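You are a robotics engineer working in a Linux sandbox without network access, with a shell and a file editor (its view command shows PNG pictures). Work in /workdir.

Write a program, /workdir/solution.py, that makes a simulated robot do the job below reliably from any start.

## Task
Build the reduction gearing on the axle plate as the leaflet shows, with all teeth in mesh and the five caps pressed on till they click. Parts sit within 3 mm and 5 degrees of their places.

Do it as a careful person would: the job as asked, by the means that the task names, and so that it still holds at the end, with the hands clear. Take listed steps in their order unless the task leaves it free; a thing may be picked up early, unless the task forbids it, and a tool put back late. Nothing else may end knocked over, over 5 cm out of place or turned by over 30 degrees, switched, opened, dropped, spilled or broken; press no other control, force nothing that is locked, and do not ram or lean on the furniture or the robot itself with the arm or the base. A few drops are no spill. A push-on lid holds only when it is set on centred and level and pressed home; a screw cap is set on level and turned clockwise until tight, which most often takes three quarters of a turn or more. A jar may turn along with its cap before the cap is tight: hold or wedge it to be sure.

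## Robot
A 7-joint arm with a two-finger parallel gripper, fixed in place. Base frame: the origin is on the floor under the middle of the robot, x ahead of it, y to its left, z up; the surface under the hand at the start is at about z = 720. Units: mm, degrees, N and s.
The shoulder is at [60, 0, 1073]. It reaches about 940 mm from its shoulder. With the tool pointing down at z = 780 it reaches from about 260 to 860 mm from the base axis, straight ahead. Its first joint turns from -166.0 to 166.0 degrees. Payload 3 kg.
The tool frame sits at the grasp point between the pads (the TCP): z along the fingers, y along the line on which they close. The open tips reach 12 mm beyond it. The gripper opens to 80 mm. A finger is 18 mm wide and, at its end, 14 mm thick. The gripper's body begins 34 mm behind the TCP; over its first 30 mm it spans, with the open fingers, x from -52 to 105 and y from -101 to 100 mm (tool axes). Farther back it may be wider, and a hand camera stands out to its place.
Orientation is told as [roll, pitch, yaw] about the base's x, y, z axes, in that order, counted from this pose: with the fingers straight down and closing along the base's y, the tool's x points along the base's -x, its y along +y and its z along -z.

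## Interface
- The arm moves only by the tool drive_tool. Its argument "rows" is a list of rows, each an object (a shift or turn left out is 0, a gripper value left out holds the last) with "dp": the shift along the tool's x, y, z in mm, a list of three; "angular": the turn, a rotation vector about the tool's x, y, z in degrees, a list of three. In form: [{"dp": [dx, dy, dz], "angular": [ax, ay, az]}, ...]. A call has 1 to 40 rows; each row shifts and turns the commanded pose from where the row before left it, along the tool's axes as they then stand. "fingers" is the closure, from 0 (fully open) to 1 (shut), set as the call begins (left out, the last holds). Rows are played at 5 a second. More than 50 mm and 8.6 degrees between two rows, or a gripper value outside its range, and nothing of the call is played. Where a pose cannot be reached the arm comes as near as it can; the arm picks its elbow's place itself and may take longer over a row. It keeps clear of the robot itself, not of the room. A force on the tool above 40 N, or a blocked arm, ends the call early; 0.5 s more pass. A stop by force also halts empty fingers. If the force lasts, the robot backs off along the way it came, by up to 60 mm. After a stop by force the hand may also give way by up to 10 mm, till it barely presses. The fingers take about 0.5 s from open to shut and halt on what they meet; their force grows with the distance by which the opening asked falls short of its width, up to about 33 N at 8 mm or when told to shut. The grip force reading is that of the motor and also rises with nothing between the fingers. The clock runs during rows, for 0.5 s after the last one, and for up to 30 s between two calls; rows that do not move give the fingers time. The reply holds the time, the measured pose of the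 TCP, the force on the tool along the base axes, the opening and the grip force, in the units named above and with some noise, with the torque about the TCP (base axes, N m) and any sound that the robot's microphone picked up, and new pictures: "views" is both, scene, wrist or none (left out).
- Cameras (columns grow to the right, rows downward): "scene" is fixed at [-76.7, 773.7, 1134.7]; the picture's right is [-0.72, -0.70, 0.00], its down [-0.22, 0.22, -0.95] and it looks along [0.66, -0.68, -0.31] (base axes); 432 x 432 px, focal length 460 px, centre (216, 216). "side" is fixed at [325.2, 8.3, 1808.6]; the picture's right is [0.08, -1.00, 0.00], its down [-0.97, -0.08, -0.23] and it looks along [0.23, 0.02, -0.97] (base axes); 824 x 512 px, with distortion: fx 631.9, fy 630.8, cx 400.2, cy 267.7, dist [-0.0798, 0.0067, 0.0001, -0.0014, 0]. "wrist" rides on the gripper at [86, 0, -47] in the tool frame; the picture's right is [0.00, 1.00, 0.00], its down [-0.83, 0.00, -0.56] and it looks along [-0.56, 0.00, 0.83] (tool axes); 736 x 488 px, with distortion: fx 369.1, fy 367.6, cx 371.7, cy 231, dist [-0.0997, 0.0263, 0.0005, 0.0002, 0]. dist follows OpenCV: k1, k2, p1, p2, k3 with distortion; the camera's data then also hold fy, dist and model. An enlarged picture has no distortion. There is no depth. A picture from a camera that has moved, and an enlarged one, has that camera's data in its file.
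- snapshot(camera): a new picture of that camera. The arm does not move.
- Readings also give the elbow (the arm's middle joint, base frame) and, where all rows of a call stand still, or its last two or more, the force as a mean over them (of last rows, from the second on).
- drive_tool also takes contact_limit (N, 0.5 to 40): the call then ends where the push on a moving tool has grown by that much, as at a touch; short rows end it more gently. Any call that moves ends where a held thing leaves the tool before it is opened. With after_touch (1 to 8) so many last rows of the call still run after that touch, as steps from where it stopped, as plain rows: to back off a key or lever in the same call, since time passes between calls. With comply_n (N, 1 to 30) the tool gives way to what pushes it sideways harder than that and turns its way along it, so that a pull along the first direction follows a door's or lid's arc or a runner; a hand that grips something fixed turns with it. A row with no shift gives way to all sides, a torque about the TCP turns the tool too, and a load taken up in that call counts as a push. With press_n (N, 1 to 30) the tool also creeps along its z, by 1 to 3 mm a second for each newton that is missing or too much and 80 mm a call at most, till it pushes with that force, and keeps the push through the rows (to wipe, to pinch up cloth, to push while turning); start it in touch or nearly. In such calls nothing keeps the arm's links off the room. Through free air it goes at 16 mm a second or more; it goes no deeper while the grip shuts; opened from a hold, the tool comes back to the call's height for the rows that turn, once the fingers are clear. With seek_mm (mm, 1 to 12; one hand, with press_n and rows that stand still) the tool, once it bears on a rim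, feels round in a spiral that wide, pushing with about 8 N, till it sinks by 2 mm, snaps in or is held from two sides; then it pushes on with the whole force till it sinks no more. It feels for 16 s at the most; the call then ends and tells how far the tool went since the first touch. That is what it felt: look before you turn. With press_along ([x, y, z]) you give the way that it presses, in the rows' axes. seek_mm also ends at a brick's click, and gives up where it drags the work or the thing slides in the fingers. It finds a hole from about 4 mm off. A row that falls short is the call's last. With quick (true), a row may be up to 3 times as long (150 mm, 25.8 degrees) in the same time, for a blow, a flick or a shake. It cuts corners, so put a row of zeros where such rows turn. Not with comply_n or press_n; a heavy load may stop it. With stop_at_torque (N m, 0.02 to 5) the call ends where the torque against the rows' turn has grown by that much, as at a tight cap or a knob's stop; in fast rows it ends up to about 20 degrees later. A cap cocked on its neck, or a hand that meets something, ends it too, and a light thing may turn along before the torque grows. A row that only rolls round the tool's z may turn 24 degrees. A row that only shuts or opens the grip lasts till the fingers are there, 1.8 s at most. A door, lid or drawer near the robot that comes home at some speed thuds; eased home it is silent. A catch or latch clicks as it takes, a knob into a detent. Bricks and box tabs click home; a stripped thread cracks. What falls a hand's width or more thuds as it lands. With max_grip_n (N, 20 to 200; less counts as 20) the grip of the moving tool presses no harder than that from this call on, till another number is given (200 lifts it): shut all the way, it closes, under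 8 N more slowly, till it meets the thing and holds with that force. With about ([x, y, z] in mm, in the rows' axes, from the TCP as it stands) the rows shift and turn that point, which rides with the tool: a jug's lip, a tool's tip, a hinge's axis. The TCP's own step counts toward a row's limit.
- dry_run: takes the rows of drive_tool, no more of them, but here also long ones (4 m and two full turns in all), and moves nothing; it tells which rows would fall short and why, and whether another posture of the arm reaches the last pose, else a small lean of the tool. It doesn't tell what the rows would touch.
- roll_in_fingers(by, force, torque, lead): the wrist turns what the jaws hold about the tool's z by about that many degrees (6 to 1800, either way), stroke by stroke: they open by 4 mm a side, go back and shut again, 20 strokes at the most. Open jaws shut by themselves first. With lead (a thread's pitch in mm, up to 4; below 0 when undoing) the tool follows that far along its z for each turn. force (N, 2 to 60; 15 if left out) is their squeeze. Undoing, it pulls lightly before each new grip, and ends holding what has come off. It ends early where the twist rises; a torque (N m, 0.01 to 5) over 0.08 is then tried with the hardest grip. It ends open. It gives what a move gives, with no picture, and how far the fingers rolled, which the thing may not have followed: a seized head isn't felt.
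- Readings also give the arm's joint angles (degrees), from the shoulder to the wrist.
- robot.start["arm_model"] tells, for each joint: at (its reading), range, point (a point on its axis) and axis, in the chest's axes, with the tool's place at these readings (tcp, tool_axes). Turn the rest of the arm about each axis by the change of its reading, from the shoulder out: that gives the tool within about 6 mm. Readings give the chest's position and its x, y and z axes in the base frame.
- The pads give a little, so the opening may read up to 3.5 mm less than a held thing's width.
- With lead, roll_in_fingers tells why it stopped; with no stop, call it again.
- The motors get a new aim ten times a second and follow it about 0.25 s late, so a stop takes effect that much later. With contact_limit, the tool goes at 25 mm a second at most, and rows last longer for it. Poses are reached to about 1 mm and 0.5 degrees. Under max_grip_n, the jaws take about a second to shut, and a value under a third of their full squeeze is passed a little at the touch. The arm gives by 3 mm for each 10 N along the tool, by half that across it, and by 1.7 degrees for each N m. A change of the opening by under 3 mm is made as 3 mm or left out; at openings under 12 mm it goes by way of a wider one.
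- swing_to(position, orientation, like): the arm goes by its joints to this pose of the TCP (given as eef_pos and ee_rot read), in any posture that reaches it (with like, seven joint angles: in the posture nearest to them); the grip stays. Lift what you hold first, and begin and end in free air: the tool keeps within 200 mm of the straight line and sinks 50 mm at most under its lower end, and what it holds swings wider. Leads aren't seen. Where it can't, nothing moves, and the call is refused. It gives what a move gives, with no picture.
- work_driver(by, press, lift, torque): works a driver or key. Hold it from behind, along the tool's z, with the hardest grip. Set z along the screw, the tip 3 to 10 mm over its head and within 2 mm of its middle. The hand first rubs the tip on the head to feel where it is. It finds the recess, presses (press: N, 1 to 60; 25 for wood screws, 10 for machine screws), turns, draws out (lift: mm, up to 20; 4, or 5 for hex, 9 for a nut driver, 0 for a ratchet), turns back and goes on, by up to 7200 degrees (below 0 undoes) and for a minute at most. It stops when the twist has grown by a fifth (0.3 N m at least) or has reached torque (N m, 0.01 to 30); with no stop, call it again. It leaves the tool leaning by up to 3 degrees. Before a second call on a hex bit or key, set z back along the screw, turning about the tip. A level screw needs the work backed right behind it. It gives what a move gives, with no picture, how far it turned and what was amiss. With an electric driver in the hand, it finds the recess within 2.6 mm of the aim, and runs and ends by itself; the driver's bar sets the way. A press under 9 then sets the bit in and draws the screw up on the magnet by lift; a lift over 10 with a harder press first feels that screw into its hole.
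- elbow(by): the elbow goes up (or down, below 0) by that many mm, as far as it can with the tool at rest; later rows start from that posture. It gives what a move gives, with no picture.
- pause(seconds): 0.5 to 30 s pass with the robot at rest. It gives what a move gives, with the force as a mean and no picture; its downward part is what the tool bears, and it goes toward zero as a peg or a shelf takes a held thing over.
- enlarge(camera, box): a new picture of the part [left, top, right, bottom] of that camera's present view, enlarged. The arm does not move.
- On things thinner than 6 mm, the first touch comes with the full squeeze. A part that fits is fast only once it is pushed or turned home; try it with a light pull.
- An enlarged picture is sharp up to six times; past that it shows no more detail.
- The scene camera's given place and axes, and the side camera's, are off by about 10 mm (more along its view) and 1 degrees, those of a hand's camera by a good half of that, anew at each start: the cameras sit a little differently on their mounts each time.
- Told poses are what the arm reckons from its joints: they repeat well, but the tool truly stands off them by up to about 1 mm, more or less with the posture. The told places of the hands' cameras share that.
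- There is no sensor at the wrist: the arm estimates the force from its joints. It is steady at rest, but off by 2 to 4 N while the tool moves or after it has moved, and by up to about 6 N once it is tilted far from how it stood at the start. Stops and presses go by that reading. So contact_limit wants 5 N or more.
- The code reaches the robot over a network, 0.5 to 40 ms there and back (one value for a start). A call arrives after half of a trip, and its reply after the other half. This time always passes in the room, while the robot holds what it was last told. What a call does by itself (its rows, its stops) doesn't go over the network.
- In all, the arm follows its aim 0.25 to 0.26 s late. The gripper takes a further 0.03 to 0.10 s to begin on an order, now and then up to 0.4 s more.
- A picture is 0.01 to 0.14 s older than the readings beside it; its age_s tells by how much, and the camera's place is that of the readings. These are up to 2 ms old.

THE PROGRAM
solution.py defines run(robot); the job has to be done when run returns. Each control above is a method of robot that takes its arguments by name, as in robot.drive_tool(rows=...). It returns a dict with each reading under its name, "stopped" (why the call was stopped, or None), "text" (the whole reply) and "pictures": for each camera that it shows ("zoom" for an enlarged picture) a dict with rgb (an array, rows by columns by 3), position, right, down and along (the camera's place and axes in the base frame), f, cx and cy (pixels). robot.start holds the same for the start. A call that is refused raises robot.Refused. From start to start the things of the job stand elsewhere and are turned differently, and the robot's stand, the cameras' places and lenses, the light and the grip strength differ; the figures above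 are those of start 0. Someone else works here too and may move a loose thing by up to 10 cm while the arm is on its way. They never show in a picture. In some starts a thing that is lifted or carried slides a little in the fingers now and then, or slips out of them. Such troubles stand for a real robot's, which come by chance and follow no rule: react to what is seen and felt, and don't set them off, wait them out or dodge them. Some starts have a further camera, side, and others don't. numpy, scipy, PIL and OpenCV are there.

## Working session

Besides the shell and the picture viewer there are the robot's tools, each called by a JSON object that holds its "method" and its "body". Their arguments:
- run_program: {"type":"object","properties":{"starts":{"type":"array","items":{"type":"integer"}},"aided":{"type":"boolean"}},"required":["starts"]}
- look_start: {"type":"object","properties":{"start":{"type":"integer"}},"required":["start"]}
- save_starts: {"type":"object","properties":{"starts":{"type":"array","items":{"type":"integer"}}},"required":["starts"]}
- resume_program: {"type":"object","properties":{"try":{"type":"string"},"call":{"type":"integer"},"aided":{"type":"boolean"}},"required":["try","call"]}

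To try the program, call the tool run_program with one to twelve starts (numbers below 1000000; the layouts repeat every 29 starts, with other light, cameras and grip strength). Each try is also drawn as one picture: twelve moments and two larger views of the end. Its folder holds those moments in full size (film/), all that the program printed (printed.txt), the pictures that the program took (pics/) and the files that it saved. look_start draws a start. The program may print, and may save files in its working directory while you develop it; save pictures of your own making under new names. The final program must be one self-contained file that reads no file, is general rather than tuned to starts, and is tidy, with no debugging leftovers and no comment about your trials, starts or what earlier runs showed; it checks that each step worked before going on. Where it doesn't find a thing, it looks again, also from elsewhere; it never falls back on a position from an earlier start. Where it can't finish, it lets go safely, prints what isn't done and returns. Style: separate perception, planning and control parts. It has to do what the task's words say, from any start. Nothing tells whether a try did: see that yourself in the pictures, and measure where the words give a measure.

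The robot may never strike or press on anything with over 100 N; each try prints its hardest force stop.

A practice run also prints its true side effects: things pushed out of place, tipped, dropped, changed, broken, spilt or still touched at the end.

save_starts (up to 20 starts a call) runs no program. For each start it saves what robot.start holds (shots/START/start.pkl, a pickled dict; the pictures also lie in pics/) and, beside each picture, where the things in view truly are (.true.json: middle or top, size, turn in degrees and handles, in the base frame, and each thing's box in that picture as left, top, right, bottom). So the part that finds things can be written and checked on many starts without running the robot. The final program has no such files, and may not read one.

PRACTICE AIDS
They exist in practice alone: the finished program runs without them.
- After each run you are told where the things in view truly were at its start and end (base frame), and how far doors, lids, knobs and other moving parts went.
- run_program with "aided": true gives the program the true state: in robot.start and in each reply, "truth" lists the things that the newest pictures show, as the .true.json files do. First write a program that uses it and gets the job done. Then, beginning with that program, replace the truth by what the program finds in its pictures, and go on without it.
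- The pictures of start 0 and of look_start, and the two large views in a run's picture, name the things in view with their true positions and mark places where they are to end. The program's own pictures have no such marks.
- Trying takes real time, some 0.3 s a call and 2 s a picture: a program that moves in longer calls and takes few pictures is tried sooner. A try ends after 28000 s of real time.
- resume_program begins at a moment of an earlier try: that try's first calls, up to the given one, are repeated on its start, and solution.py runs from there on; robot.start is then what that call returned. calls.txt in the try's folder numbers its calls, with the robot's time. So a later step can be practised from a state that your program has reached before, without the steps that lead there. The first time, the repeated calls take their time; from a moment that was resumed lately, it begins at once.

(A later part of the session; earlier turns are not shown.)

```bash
        parts = sorted((part for part in world.loose if part.kind is kind),
                       key=lambda part: np.linalg.norm(place_of(part.pose) - place_of(seat)))
        if not parts:
            raise Setback("none is seen")
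        if flat_distance(place_of(parts[0].pose), place_of(seat)) < 2 and abs(parts[0].pose[2, 3] - seat[2, 3]) < 2.5:
            world.loose.remove(parts[0])
            self.complete(kind, axle, inverse(world.plate) @ parts[0].pose)
            return True
        for part in sorted(parts, key=lambda part: np.hypot(*part.middle[:2])):
            grasp = self.planner.grasp(part, axle, self.failed_grasps)
            if grasp is not None:
                self.pick(part, grasp)
                if grasp.direct:
                    self.mount(axle)
                return grasp.direct
        raise Setback("the hand can't get at it")

    def pick(self, part, grasp):
        arm, world = self.arm, self.world
        tool = part.pose @ inverse(grasp.grip)
        out = way_out(tool) * 34
        self.scout.travel(self.planner.above(shift(*out) @ tool))
        arm.open_to(grasp.opening)
        self.failed_grasps.append(tool)
        try:
            if not arm.feel_towards(shift(*out) @ tool, step=5):
                raise Setback("something is in the way above it")
            seen, score = track_loose(arm.zoom(part.middle, 2 * part.kind.shape.radius + 30), part, world)
        finally:
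            world.loose.remove(part)
        print("  pregrasp", (seen.middle - part.middle).round(2), round(wrap(yaw_of(seen.pose) - yaw_of(part.pose)), 1), round(score, 2))  # DEBUG
        if score < 0.8:
            self.failed_grasps.pop()
            raise Setback("it is no longer where it was")
        tool = seen.pose @ inverse(grasp.grip)
        arm.move(shift(*out * 0.8) @ tool)
        arm.feel_towards(tool, step=4)
        if np.linalg.norm(place_of(arm.tool) - place_of(tool)) > 2.5:
            raise Setback("the fingers don't get round it")
        grip = inverse(arm.tool) @ seen.pose
        arm.shut()
        print("  grip", arm.opening, (place_of(grip) - place_of(grasp.grip)).round(2))  # DEBUG
        if not -3.5 < arm.opening - grasp.waist.width < 1.5:
            arm.open_to(grasp.opening)
            raise Setback("the fingers didn't close on it")
        self.failed_grasps.pop()
        arm.held = replace(grasp, grip=shift(*(place_of(grip) - place_of(grasp.grip)) * (1, 0, 1)) @ grasp.grip)
        arm.move(shift(*out) @ arm.aim, step=10)

    def set_down(self):
        """Puts the held part on a free spot of the table and looks how it stands there."""
        arm, grasp = self.arm, self.arm.held
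        tool = self.planner.setting_down(grasp, place_of(arm.tool))
        if tool is None:
            raise Setback("there is no free spot to set it down")
        print("  set down", place_of(tool).round(), np.round(best_release(grasp), 1), round(tilt_of(tool @ grasp.grip)), (apply(tool, grasp.points)[:, 2].min() - 720).round(1))  # DEBUG
        self.scout.travel(self.planner.above(tool, grasp))
        arm.feel_towards(tool, step=4)
        print("   at", (place_of(arm.tool) - place_of(tool)).round(1))  # DEBUG
        blob = Blob(grasp.kind.tint, apply(arm.tool, grasp.points))
        arm.open_to(grasp.waist.width + 6)
        arm.open_to(min(grasp.waist.width + 24, FULL_OPENING))
        arm.move(self.planner.above(arm.aim), step=15)
        arm.open_to(FULL_OPENING)
        self.scout.inspect(blob, [grasp.kind])

    def check_grip(self):
        """Measures how the held part sits in the fingers now."""
        arm, held = self.arm, self.arm.held
        view = arm.zoom(apply(arm.tool @ held.grip, held.kind.shape.middle), 2 * held.kind.shape.radius + 20)
        grip, support = track_held(view, held.kind, held.grip, self.world)
        print("  held", (place_of(grip) - place_of(held.grip)).round(2), Rotation.from_matrix(grip[:3, :3] @ held.grip[:3, :3].T).as_rotvec(degrees=True).round(1), round(support, 2), arm.opening)  # DEBUG
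        if support > 0.3:
            held.grip = grip

    def check_plate(self, axle):
        """Measures where the plate is from the hand's present place over this axle; gives the view."""
        arm, world = self.arm, self.world
        view = arm.zoom(apply(world.plate, AXLE_TIPS[axle] - UP * 18), 115)
        screens = [] if arm.held is None else [(arm.held.kind.shape, arm.tool @ arm.held.grip)]
        pose, support = track_plate([view], world, axle, 2.0, screens)
        print("  plate", (apply(pose, AXLE_TIPS[axle]) - apply(world.plate, AXLE_TIPS[axle])).round(2), round(pose[2, 3], 1), round(yaw_of(pose), 2), round(support, 2))  # DEBUG
        if support < 0.3:
            raise Setback("the plate is no longer where it was")
        world.plate = pose
        return view

    def mount(self, axle):
        arm, world, grasp = self.arm, self.world, self.arm.held
        home = self.planner.mounting(grasp, axle)
        if home is None:
            raise Setback("the hand has no room at the axle")
        self.thread(axle, home)
        if grasp.kind is CRANK:
            self.point_crank(axle)
        released = inverse(world.plate) @ arm.tool @ grasp.grip
        arm.open_to(grasp.waist.width + 9)
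        arm.move(raised(arm.aim, world.plate[2, 3] + AXLE_TIPS[axle, 2] + 32 - arm.aim[2, 3]), step=15)
        arm.open_to(50)
        home = world.seat(grasp.kind, axle) @ turn(z=yaw_of(released))
        pose, support = track_seated(self.check_plate(axle), grasp.kind, home, world)
        print("  seated", (place_of(pose) - place_of(home)).round(2), round(wrap(yaw_of(pose) - yaw_of(home)), 1), round(support, 2))  # DEBUG
        if support < 0.3 or abs(pose[2, 3] - home[2, 3]) > 2.8:
            raise Setback("it doesn't show on its seat")
        self.complete(grasp.kind, axle, pose)

    def complete(self, kind, axle, pose):
        """Presses a cap home, and enters the part as mounted."""
        if kind is CAP:
            self.press_cap(axle)
        self.world.stacks[axle].append(Part(kind, self.world.seat(kind, axle) @ turn(z=yaw_of(pose))))

    def thread(self, axle, home):
        """Brings the held part down its axle to its home, aiming anew where it catches on the tip or on teeth."""
        arm, world, held = self.arm, self.world, self.arm.held
        tip = AXLE_TIPS[axle, 2] - home[2, 3]

        def tool_at(height):
            return world.plate @ shift(*aside, height) @ home @ turn(z=spin) @ inverse(held.grip)

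        asides = iter([(0, 0), *circle(1.2, 5)])
        spins = iter(np.array([1, -1, 2, -2, 3, -3, 4, 0]) * 45 / max(held.kind.teeth, 1))
        aside, spin, height = (0, 0), 0.0, np.inf
        self.scout.travel(self.planner.above(tool_at(tip + 12), held))
        while aside is not None and spin is not None:
            if height > tip - 3:
                arm.feel_towards(tool_at(tip + 14), step=5)
                self.check_grip()
                self.check_plate(axle)
                arm.move(tool_at(tip + 7), step=10)
            else:
                arm.move(raised(arm.aim, 2.0), tool_at(height + 2.0), step=2)
            goal = tool_at(-1.0)
            lowest = self.planner.lowest_on_axle(goal, axle)
            arm.feel_towards(lowest, step=2.5)
            print("  down", (place_of(arm.tool) - place_of(lowest)).round(1), arm.force, arm.opening)  # DEBUG
            if arm.tool[2, 3] - lowest[2, 3] < 3.2:
                return
            self.check_grip()
            height = (inverse(world.plate) @ arm.tool @ held.grip)[2, 3] - home[2, 3]
            print("  height", round(height, 1), "tip", tip)  # DEBUG
            if height < 2.5:
                return
            if height > tip - 3 or not held.kind.teeth:
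                aside, height = next(asides, None), np.inf
            else:
                spin = next(spins, None)
        raise Setback("it doesn't go down its axle")

    def point_crank(self, axle):
        """Turns the crank, and the gears with it, till it points away from them as in the leaflet."""
        arm = self.arm
        hub = apply(self.world.plate, AXLE_TIPS[axle])
        angle = wrap(yaw_of(self.world.plate) - yaw_of(arm.tool @ arm.held.grip))
        arm.move(raised(arm.aim, 1.2), shift(*hub) @ turn(z=angle) @ shift(*-hub) @ raised(arm.aim, 1.2), step=2)

    def press_cap(self, axle):
        """Presses on the cap with shut fingers till it clicks."""
        arm, world = self.arm, self.world
        fingertips = Grasp(CAP, Waist(0, 0, 0), shift(z=PAD_TIP + CAP.height) @ TOOL_DOWN, 0, True)
        tip = apply(world.plate, AXLE_TIPS[axle])
        if flat_distance(place_of(arm.tool), tip) > 5:
            home = self.planner.mounting(fingertips, axle)
            if home is None:
                raise Setback("the hand has no room to press it")
            self.scout.travel(self.planner.above(world.plate @ home @ inverse(fingertips.grip)))
        arm.shut()
        pressed = shift(*tip + UP * (CAP.height - CAP_DEPTH + PAD_TIP)) @ attitude(yaw_of(arm.aim))
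        arm.feel_towards(raised(pressed, 6), step=4)
        arm.feel_towards(raised(pressed, -1))
        touch, idle = arm.tool[2, 3], arm.force.copy()
        capped = sum(part.kind is CAP for part in world.mounted())
        while self.clicks() <= capped and arm.force[2] - idle[2] < 32 and touch - arm.aim[2, 3] < 20:
            arm.follow([shift(*(arm.force - idle)[:2] * 0.1, -1.2) @ arm.aim], rest=1)
        print("  press", round(touch - pressed[2, 3], 1), round(arm.tool[2, 3] - pressed[2, 3], 1), arm.force, arm.sounds)  # DEBUG
        arm.move(raised(pressed, 0), raised(pressed, 15), step=6)
        if self.clicks() <= capped:
            raise Setback("it didn't click")

    def clicks(self):
        return sum("snap" in sound or "click" in sound for sound in self.arm.sounds)

    def withdraw(self):
        """Lets go safely and takes the hand clear."""
        arm = self.arm
        try:
            if arm.held is not None:
                self.set_down()
            arm.move(raised(self.planner.above(arm.aim), 60), step=25)
            arm.open_to(FULL_OPENING)
        except Setback as setback:
            print(f"While withdrawing: {setback}.")


def run(robot):
    Builder(robot).build()
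EOF
python - <<'EOF'
p='/workdir/src/d_finding.py'; s=open(p).read()
s=s.replace('''def calibrate(views''','''def resting(part, world):
    """The part's pose, set quite upright and onto its floor if it nearly is so."""
    pose = part.pose
    if part.kind.reversible and tilt_of(pose) > 90:
        pose = pose @ shift(z=part.kind.height) @ turn(x=180)
    if tilt_of(pose) > 4:
        return pose
    upright = turn(z=yaw_of(pose))
    x, y, z = part.middle - apply(upright, part.kind.shape.middle)
    floor = world.floor(apply(pose, part.kind.shape.prisms[0].corners)).max()
    return shift(x, y, floor if abs(z - floor) < 2.5 else z) @ upright


def calibrate(views''')
s=s.replace("lens.mount, lens.doubt = lens.mount @ nudge(result.x[:6]), 2.0","lens.mount, lens.doubt, lens.calibrated = lens.mount @ nudge(result.x[:6]), 2.0, True")
open(p,'w').write(s)
p='/workdir/src/c_vision.py'; s=open(p).read()
s=s.replace("        self.doubt = 16.0\n","        self.doubt, self.calibrated = 12.0, False\n")
open(p,'w').write(s)
EOF
cat > build.py <<'EOF'
import sys,glob
final='final' in sys.argv
out=''
for f in sorted(glob.glob('/workdir/src/?_*.py')):
    for l in open(f):
        if l.rstrip().endswith('# BUILD') or (final and l.rstrip().endswith('# DEBUG')): continue
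        out+=l
if not final:
    out+=open('/workdir/dev/debug.py').read()
    for extra in sys.argv[1:]: out+=open(extra).read()
open('/workdir/solution.py','w').write(out); compile(out,'solution.py','exec'); print(len(out.split('\n')),'lines')
EOF
cat > dev/debug.py <<'EOF'


import pickle, sys, time, traceback
np.set_printoptions(suppress=True, linewidth=200, legacy='1.25')
_log = []; _B = []
_view_of, _note = Arm.view_of, Arm.note
def _vo(self, picture, enlarged):
    v = _view_of(self, picture, enlarged); w = _B[0].world
    pic = dict(picture); pic['rgb'] = cv2.imencode('.png', v.rgb)[1]
    _log.append(dict(tag=sys._getframe(2).f_code.co_name, pic=pic, tool=v.tool, w=v.opening, enlarged=enlarged, mount=self.lens.mount, white=self.lens.white,
        held=self.held and (self.held.kind.name, self.held.grip), plate=w.plate, board=w.board, leaflet=w.leaflet, loose=[(p.kind.name, p.pose) for p in w.loose],
        stacks=[[(p.kind.name, p.pose) for p in s] for s in w.stacks], blobs=[(b.tint, b.points) for b in w.blobs]))
    if enlarged and _log[-1]['tag'] != 'calibrate': print('#%d' % (len(_log) - 1), end=' ')
    return v
def _n(self, reply):
    s = reply.get('stopped')
    if s and 'as much as was asked' not in s: print('  STOP', s[:110], reply['eef_pos'], reply['wrist_force'])
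    if 'heard' in reply and 'snap' not in str(reply['heard']): print('  HEARD', reply['heard'], reply['eef_pos'], reply['time_s'])
    return _note(self, reply)
Arm.view_of, Arm.note = _vo, _n
def _main(b): b.build()
def run(robot):
    t0 = time.time(); _B.append(Builder(robot))
    try: _main(_B[0])
    except Exception: traceback.print_exc(file=sys.stdout)
    finally:
        st = {k: v for k, v in robot.start.items() if k != 'pictures'}
        pickle.dump(dict(views=_log, start=st), open('log.pkl', 'wb'))
        sys.stdout.flush()
    print('END left', len(_B[0].steps), 'views', len(_log), 'real %.0f cpu %.0f' % (time.time() - t0, time.process_time()))
_print = print; _out = open('out.txt', 'w')
def print(*a, **k):
    _print(*a, **k, file=_out, flush=True)
    if a and str(a[0]).startswith(('The ', 'Not done', 'END', 'While')): _print(*a, **k)
EOF
python build.py && cat > /tmp/t.py <<'EOF'
import sys; sys.path.insert(0,'/workdir/dev'); sys.path.insert(0,'/workdir/src')
from t8 import *
from g_job import *
st=pickle.load(open('shots/13/start.pkl','rb')); K=Kinematics(st); V=L(13)
print(np.abs([place_of(K.forward(np.array(v.e['q']))[0])-v.e['p'] for v in V]).max(0))
w=pickle.load(open('dev/w13.pkl','rb')); w.blobs=[]; P=Planner(K,w,V[0].lens)
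import copy
U=[]
for p in P.survey_poses(0):
    assert K.posture(p) is not None
    v=copy.copy(V[0]); v.tool=p; U.append(v)
c=mean_over_views(U,[beside_hand(v,[v.smooth[...,0]]) for v in U],727)[1]
r=np.hypot(GRID[...,0]-60,GRID[...,1]); ok=(r<900)&(GRID[...,0]>280)&(GRID[...,1]>-520)&(GRID[...,1]<700); print(np.bincount(c[ok].round().astype(int))/ok.sum())
for t in V[0].e['all']:
    k=[k for k in KINDS if k.name==t['name']]
    if k: w.loose.append(Part(k[0],shift(*t['centre'][:2],720)@turn(z=t['yaw'])@shift(12.5*(k[0] is CRANK))))
w.stacks[1].append(Part(GEARS[0],shift(*AXLE_TIPS[1,:2],23)))
for p in w.loose[:9]:
    t0=time.time(); g=P.grasp(p,0); T=p.pose@inverse(g.grip); print(p.kind.name,round(180-tilt_of(T)),round(yaw_of(T)),g.direct or P.setting_down(g,p.middle)[:3,3],'%.1fs'%(time.time()-t0))
EOF
python /tmp/t.py
```

```text
1898 lines
[0.84 1.03 1.02]
[0.   0.02 0.06 0.1  0.25 0.24 0.13 0.12 0.07 0.   0.01]Traceback (most recent call last):
  File "/tmp/t.py", line 19, in <module>
    t0=time.time(); g=P.grasp(p,0); T=p.pose@inverse(g.grip); print(p.kind.name,round(180-tilt_of(T)),round(yaw_of(T)),g.direct or P.setting_down(g,p.middle)[:3,3],'%.1fs'%(time.time()-t0))
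                                                     ^^^^^^
AttributeError: 'NoneType' object has no attribute 'grip'
```

```bash
cd /workdir && wc -l src/*.py dev/debug.py build.py && cat src/a_geometry.py src/b_models.py
```

```text
  225 src/a_geometry.py
  192 src/b_models.py
  331 src/c_vision.py
  310 src/d_finding.py
  334 src/e_planning.py
  114 src/f_control.py
  363 src/g_job.py
   34 dev/debug.py
   11 build.py
 1914 total
"""Builds the reduction gearing on the axle plate with the hand camera alone.

Parts of this file: geometry and models, perception, planning, control, and the job itself.
Units are mm, degrees and N. A pose is a 4 x 4 matrix; a part's own frame has its origin on
the bore's axis at the part's underside, with z up the bore.
"""
from dataclasses import dataclass, field, replace
from functools import cached_property
from itertools import combinations, product

import cv2
import numpy as np
from scipy import ndimage
from scipy.optimize import least_squares
from scipy.spatial import KDTree
from scipy.spatial.transform import Rotation

# ======================================================================================
# Geometry and models
# ======================================================================================

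TABLE_Z = 720.0
UP = np.array([0.0, 0.0, 1.0])
TOOL_DOWN = np.diag([-1.0, 1.0, -1.0, 1.0])


def shift(x=0.0, y=0.0, z=0.0):
    pose = np.eye(4)
    pose[:3, 3] = x, y, z
    return pose


def turn(x=0.0, y=0.0, z=0.0):
    """The rotation by a rotation vector in degrees."""
    pose = np.eye(4)
    pose[:3, :3] = cv2.Rodrigues(np.radians([x, y, z]))[0]
    return pose


def nudge(six):
    return shift(*six[:3]) @ turn(*six[3:6])


def inverse(pose):
    back = np.eye(4)
    back[:3, :3] = pose[:3, :3].T
    back[:3, 3] = -pose[:3, :3].T @ pose[:3, 3]
    return back


def apply(pose, points):
    return np.asarray(points, float) @ pose[:3, :3].T + pose[:3, 3]


def place_of(pose):
    return pose[:3, 3].copy()


def mean_pose(poses):
    mean = np.mean(poses, axis=0)
    left, _, right = np.linalg.svd(mean[:3, :3])
    mean[:3, :3] = left @ right
    return mean


def bearing(vector):
    return float(np.degrees(np.arctan2(vector[1], vector[0])))


def yaw_of(pose):
    return bearing(pose[:3, 1]) - 90.0


def tilt_of(pose):
    return float(np.degrees(np.arccos(np.clip(pose[2, 2], -1, 1))))


def wrap(angle, period=360.0):
    return (angle + period / 2) % period - period / 2


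def flat_distance(a, b):
    return float(np.hypot(a[0] - b[0], a[1] - b[1]))


def thinned(points, step):
    return points[np.unique(np.rint(points / step), axis=0, return_index=True)[1]]


def circle(radius, count=48):
    angles = np.arange(count) * 2 * np.pi / count
    return radius * np.c_[np.cos(angles), np.sin(angles)]


def subdivide(corners, step):
    """The closed polygon with further corners set in, at most a step apart."""
    corners = np.asarray(corners, float)
    return np.vstack([np.linspace(a, b, int(np.ceil(np.linalg.norm(b - a) / step)), endpoint=False)
                      for a, b in zip(corners, np.roll(corners, -1, axis=0))])


def rectangle(length, width, step):
    return subdivide(np.array([(1, 1), (-1, 1), (-1, -1), (1, -1)]) * (length / 2, width / 2), step)


def toothed(teeth):
    """The outline of a module 2 gear that has a tooth on its x axis."""
    flank = [(teeth - 2.62, 1.62), (teeth - 0.7, 1.56), (teeth + 0.6, 1.24), (teeth + 1.93, 0.53)]
    tooth = [(r, -half / r) for r, half in flank] + [(r, half / r) for r, half in flank[::-1]]
    polar = np.array([(r, a + 2 * np.pi * k / teeth) for k in range(teeth) for r, a in tooth])
    return polar[:, :1] * np.c_[np.cos(polar[:, 1]), np.sin(polar[:, 1])]


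def convex_pieces(outline):
    """Corner numbers of the convex pieces of an outline: itself, or a gear's core and teeth."""
    numbers = np.arange(len(outline))
    outline = outline.astype(np.float32)
    if cv2.contourArea(outline) > 0.98 * cv2.contourArea(cv2.convexHull(outline)):
        return [numbers]
    teeth = numbers.reshape(-1, 8)
    return list(teeth) + [teeth[:, [0, -1]].ravel()]


def rim(outline, z, centre=(0.0, 0.0)):
    """Edge samples (point and direction, six numbers a row) along a level outline."""
    along = np.roll(outline, -1, axis=0) - outline
    level = np.zeros((len(outline), 1))
    return np.hstack([outline + along / 2 + centre, level + z,
                      along / np.linalg.norm(along, axis=1, keepdims=True), level])


class Prism:
    """An upright solid whose outline is star-shaped about its centre.

    A tinted one has its part's colour; one that isn't sharp stands for a rounding and shows no edges.
    """

    def __init__(self, outline, low, high, centre=(0.0, 0.0), tinted=True, sharp=True):
        self.outline, self.low, self.high, self.centre = outline, low, high, np.array(centre, float)
        self.tinted, self.sharp = tinted, sharp
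        fine = subdivide(outline, 0.4)
        self.radii = np.interp(np.linspace(-np.pi, np.pi, 1441), np.arctan2(fine[:, 1], fine[:, 0]),
                               np.hypot(*fine.T), period=2 * np.pi)
        self.radius = float(self.radii.max())
        self.round = self.radii.min() > 0.95 * self.radius
        self.rims = np.vstack([rim(outline, z, centre) for z in (low, high)])
        self.corners = np.vstack([np.c_[outline + centre, np.full(len(outline), z)] for z in (low, high)])
        self.pieces = [np.r_[piece, piece + len(outline)] for piece in convex_pieces(outline)]

    def contains(self, points, skin=0.08):
        x, y, z = points[..., 0] - self.centre[0], points[..., 1] - self.centre[1], points[..., 2]
        inside = (z > self.low + skin) & (z < self.high - skin) & (x * x + y * y < self.radius ** 2)
        x, y = x[inside], y[inside]
        index = np.rint((np.arctan2(y, x) + np.pi) * 720 / np.pi).astype(int)
        inside[inside] = np.hypot(x, y) < self.radii[index] - skin
        return inside

    def flanks(self, eye):
        """Edge samples on the two lines along which a round prism turns away from the eye."""
        towards = eye[:2] - self.centre
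        distance = np.linalg.norm(towards)
        if not (self.round and self.sharp) or distance <= self.radius:
            return np.zeros((0, 6))
        angles = np.arctan2(towards[1], towards[0]) + np.arccos(self.radius / distance) * np.array([-1, 1])
        feet = self.centre + self.radius * np.c_[np.cos(angles), np.sin(angles)]
        heights = np.arange(self.low + 1.0, self.high - 0.5, 1.5)
        return np.array([(*foot, z, 0, 0, 1) for foot in feet for z in heights]).reshape(-1, 6)

    def surface(self):
        """Points on its wall and, unless it is wide enough to count as a floor, on its faces."""
        wall = subdivide(self.outline, 2.0)
        rings = [(1.0, z) for z in np.linspace(self.high, self.low, int((self.high - self.low) / 2.5) + 2)]
        if self.radius < 50:
            rings += product(np.arange(0, 1, 2.5 / self.radius), (self.high, self.low))
        return np.vstack([np.c_[wall * size + self.centre, np.full(len(wall), z)] for size, z in rings])


class Shape:
    """A rigid thing made of prisms, with further edges (marks) such as the mouth of a bore."""

    SIGHT_STEPS = np.r_[np.arange(0.3, 12, 0.5), np.arange(12, 90, 2.0)]

    def __init__(self, prisms, marks=()):
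        self.prisms = prisms
        self.fixed_edges = np.vstack([prism.rims for prism in prisms if prism.sharp] + list(marks))
        corners = self.fixed_edges[:, :3]
        self.middle = (corners.min(axis=0) + corners.max(axis=0)) / 2
        self.radius = float(np.linalg.norm(corners - self.middle, axis=1).max())

    @cached_property
    def surface(self):
        return thinned(np.vstack([prism.surface() for prism in self.prisms]), 2.0)

    def hides(self, points, eye):
        """Which of the points this shape hides from the eye."""
        sight = eye - points
        sight /= np.linalg.norm(sight, axis=1, keepdims=True)
        near = np.linalg.norm(np.cross(self.middle - points, sight), axis=1) < self.radius + 3
        trail = points[near, None] + sight[near, None] * self.SIGHT_STEPS[:, None]
        hidden = np.zeros(len(points), bool)
        for prism in self.prisms:
            hidden[near] |= prism.contains(trail).any(axis=1)
        return hidden

    def edges_seen_from(self, eye):
        edges = np.vstack([self.fixed_edges] + [prism.flanks(eye) for prism in self.prisms])
        return edges[~self.hides(edges[:, :3], eye)]


class Group:
    """Shapes, each with its pose, that are fitted as one. Screens only hide them."""

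    def __init__(self, members, screens=(), middle=None):
        self.members, self.screens = list(members), list(screens)
        self.middle = apply(members[0][1], members[0][0].middle) if middle is None else middle

    def edges_seen_from(self, eye):
        edges = []
        for shape, pose in self.members:
            own = shape.edges_seen_from(apply(inverse(pose), eye))
            edges.append(np.hstack([apply(pose, own[:, :3]), own[:, 3:] @ pose[:3, :3].T]))
        edges = np.vstack(edges)
        for shape, pose in self.members + self.screens:
            edges = edges[~shape.hides(apply(inverse(pose), edges[:, :3]), apply(inverse(pose), eye))]
        return edges
from a_geometry import *  # BUILD


@dataclass(frozen=True)
class Waist:
    """An upright stretch of a part that the pads can close on, along the listed directions."""
    low: float
    high: float
    width: float
    directions: range = range(0, 360, 10)
    centre: tuple = (0.0, 0.0)


@dataclass(frozen=True, eq=False)
class Kind:
    """A sort of part. It is mounted by its first waist; period is the turn after which it looks the same."""
    name: str
    tint: str
    shape: Shape
    height: float
    waists: tuple
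    teeth: int = 0
    period: float = 0.0
    reversible: bool = False


PINION_TEETH = 12


def spacer_kind(name, length):
    shape = Shape([Prism(circle(8), 0.6, length - 0.6), Prism(circle(7.4), 0, length)],
                  [rim(circle(4.2, 24), z) for z in (0, length)])
    return Kind(f"{name} spacer", "yellow", shape, length, (Waist(0, length, 16),), reversible=True)


def gear_kind(tint, teeth):
    shape = Shape([Prism(toothed(teeth), 0, 6), Prism(toothed(PINION_TEETH), 6, 15)],
                  [rim(circle(3.2, 24), z) for z in (0, 15)])
    waists = (Waist(6, 15, 27.3, range(15, 360, 30)), Waist(0, 6, 2 * teeth + 3.8))
    return Kind(f"{tint} gear", tint, shape, 15, waists, teeth, 360 / np.gcd(teeth, PINION_TEETH))


def crank_kind():
    ends = np.vstack([circle(9, 28) + (16, 0), circle(7, 24) - (16, 0)]).astype(np.float32)
    lever = subdivide(cv2.convexHull(ends)[:, 0], 2.2)
    shape = Shape([Prism(toothed(PINION_TEETH), 0, 9), Prism(circle(8), 9, 33), Prism(lever, 33, 39, (-16, 0)),
                   Prism(circle(6, 24), 42, 56, (-32, 0), tinted=False),
                   Prism(circle(4, 12), 39, 58, (-32, 0), tinted=False, sharp=False)],
                  [rim(circle(3.2, 24), z) for z in (0, 39)])
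    waists = (Waist(22, 39, 18, range(90, 360, 180)), Waist(42, 56, 12, centre=(-32, 0)), Waist(9, 33, 16))
    return Kind("hand crank", "black", shape, 39, waists, PINION_TEETH, 360)


def cap_kind():
    shape = Shape([Prism(circle(7.5), 0, 12), Prism(circle(6.4, 24), 12, 13.1, sharp=False),
                   Prism(circle(4, 24), 13.1, 13.8, sharp=False)], [rim(circle(3.2, 24), 0)])
    return Kind("axle cap", "black", shape, 14, (Waist(0, 12, 15),))


SHORT, MEDIUM, LONG, EXTRA_LONG = (spacer_kind(*entry) for entry in
                                   (("short", 10), ("medium", 18), ("long", 26), ("extra long", 34)))
GEARS = [gear_kind(*entry) for entry in (("red", 20), ("yellow", 22), ("green", 24), ("blue", 26))]
CRANK, CAP = crank_kind(), cap_kind()
KINDS = [SHORT, MEDIUM, LONG, EXTRA_LONG, *GEARS, CRANK, CAP]

# The leaflet's steps: which part goes on which axle.
STEPS = ([(kind, axle) for axle, kind in enumerate((SHORT, SHORT, MEDIUM, LONG, EXTRA_LONG))]
         + [(kind, axle) for axle, kind in enumerate(GEARS, start=1)] + [(CRANK, 0)]
         + [(CAP, axle) for axle in range(5)])

# Plate, board and leaflet have their origins on the table: under the middle, or at the middle of the foot.
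PLATE_SIZE, BOARD_SIZE = (220, 110, 12), (208, 108, 6)
AXLE_TIPS = np.array([(-52, -7, 72), (-22.55, 6.74, 48), (8.72, -7.85, 56), (41.8, 7.58, 64), (76.7, -8.69, 72)])
FIRST_SEAT, CAP_DEPTH = 13.0, 9.0
PEGS = list(product((-75, -5, 65), (-30, 26)))
LEAFLET_SIZE, LEAFLET_SLOPE = (323, 420), 55.0

SLAB = Shape([Prism(rectangle(*PLATE_SIZE[:2], 4), 0, PLATE_SIZE[2])])
AXLES = Shape([Prism(circle(3, 16), PLATE_SIZE[2], z - 1.5, (x, y)) for x, y, z in AXLE_TIPS]
              + [Prism(circle(1.8, 16), z - 1.5, z, (x, y), sharp=False) for x, y, z in AXLE_TIPS],
              [rim(circle(1.8, 12), z, (x, y)) for x, y, z in AXLE_TIPS])
BOARD = Shape([Prism(rectangle(*BOARD_SIZE[:2], 4), 0, BOARD_SIZE[2])])
BOARD_PEGS = Shape([Prism(circle(2.7, 12), 6, 30 if peg == PEGS[-1] else 16, peg) for peg in PEGS])
SHEET = Shape([Prism(rectangle(*LEAFLET_SIZE, 8), -0.3, 0, (LEAFLET_SIZE[0] / 2, 0))])

# The hand behind the fingers, as boxes (lowest and highest corner) in the tool's frame.
HAND_BOXES = np.array([[(-22, -101, -100), (22, 101, -34)], [(-52, -45, -100), (0, 45, -44)],
                       [(0, -25, -100), (98, 25, -51)], [(0, -25, -105), (111, 25, -68)],
                       [(-52, -52, -270), (52, 52, -100)]], float)
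PAD_HALF_WIDTH, PAD_BACK, PAD_TIP, FULL_OPENING = 9.0, -6.5, 12.0, 80.0


def finger_boxes(opening):
    """The two fingers as boxes in the tool's frame."""
    finger = np.array([[(-9, 0, PAD_BACK), (9, 14, PAD_TIP)], [(-10, 4, -14), (10, 20, PAD_BACK)],
                       [(-11, 8, -35), (11, 27, -14)]]) + (0, opening / 2, 0)
    return np.vstack([finger, np.sort(finger * (1, -1, 1), axis=1)])


def grown(boxes, margin):
    return boxes + np.multiply([[-1], [1]], margin)


def box_corners(boxes):
    return boxes[:, list(product((0, 1), repeat=3)), (0, 1, 2)]


def leaving_distance(boxes, points, directions):
    """How far each point has to go along its direction to have all boxes behind it."""
    steps = 1 / (directions + 1e-9)
    farthest = np.full(len(points), -np.inf)
    for low, high in boxes:
        first, second = ((low - points) * steps).T, ((high - points) * steps).T
        enter, leave = np.maximum.reduce(np.minimum(first, second)), np.minimum.reduce(np.maximum(first, second))
        farthest = np.where(enter < leave, np.maximum(farthest, leave), farthest)
    return farthest


@dataclass(eq=False)
class Part:
    kind: Kind
    pose: np.ndarray

    @property
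    def middle(self):
        return apply(self.pose, self.kind.shape.middle)

    @property
    def points(self):
        return apply(self.pose, self.kind.shape.surface)


@dataclass(eq=False)
class Blob:
    """A lump of one colour that is not yet known as a part."""
    tint: str
    points: np.ndarray

    @property
    def middle(self):
        return self.points.mean(axis=0)


@dataclass
class World:
    """Where things are. The poses of mounted parts, listed for each axle, are in the plate's frame."""
    plate: np.ndarray = None
    board: np.ndarray = None
    leaflet: np.ndarray = None
    loose: list = field(default_factory=list)
    blobs: list = field(default_factory=list)
    stacks: list = field(default_factory=lambda: [[] for _ in AXLE_TIPS])

    def assembly(self):
        """The shapes on the plate, with their poses in its frame."""
        return [(SLAB, np.eye(4)), (AXLES, np.eye(4))] + [(part.kind.shape, part.pose)
                                                           for stack in self.stacks for part in stack]

    def mounted(self):
        return [Part(part.kind, self.plate @ part.pose) for stack in self.stacks for part in stack]

    def furniture(self):
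        """The shapes that aren't parts, with their poses."""
        things = [(SLAB, self.plate), (AXLES, self.plate), (BOARD, self.board), (BOARD_PEGS, self.board)]
        if self.leaflet is not None:
            things.append((SHEET, self.leaflet @ turn(y=-LEAFLET_SLOPE)))
        return [(shape, pose) for shape, pose in things if pose is not None]

    def obstacles(self, without=None):
        """Points on all that stands up from the floors, and along the floors' edges."""
        return np.vstack([np.zeros((0, 3))] + [apply(pose, shape.surface) for shape, pose in self.furniture()]
                         + [thing.points for thing in self.loose + self.blobs + self.mounted() if thing is not without])

    def floor(self, points, margin=0.0):
        """The height of the table, the board, the plate or the leaflet under each point."""
        height = np.zeros(np.shape(points)[:-1])
        for pose, size in ((self.board, BOARD_SIZE), (self.plate, PLATE_SIZE)):
            if pose is not None:
                local = np.abs(apply(inverse(pose), points))
                over = (local[..., 0] < size[0] / 2 + margin) & (local[..., 1] < size[1] / 2 + margin)
                height = np.maximum(height, over * size[2])
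        if self.leaflet is not None:
            local = apply(inverse(self.leaflet), points)
            over = np.abs(local[..., 1]) < LEAFLET_SIZE[1] / 2 + margin
            height = np.maximum(height, over * (local[..., 0] + margin) * np.tan(np.radians(LEAFLET_SLOPE)))
        return TABLE_Z + height

    def seat(self, kind, axle):
        """The pose in the plate's frame at which the next part on this axle is home."""
        x, y, tip = AXLE_TIPS[axle]
        stacked = FIRST_SEAT + sum(part.kind.height for part in self.stacks[axle])
        return shift(x, y, tip - CAP_DEPTH if kind is CAP else stacked)
```

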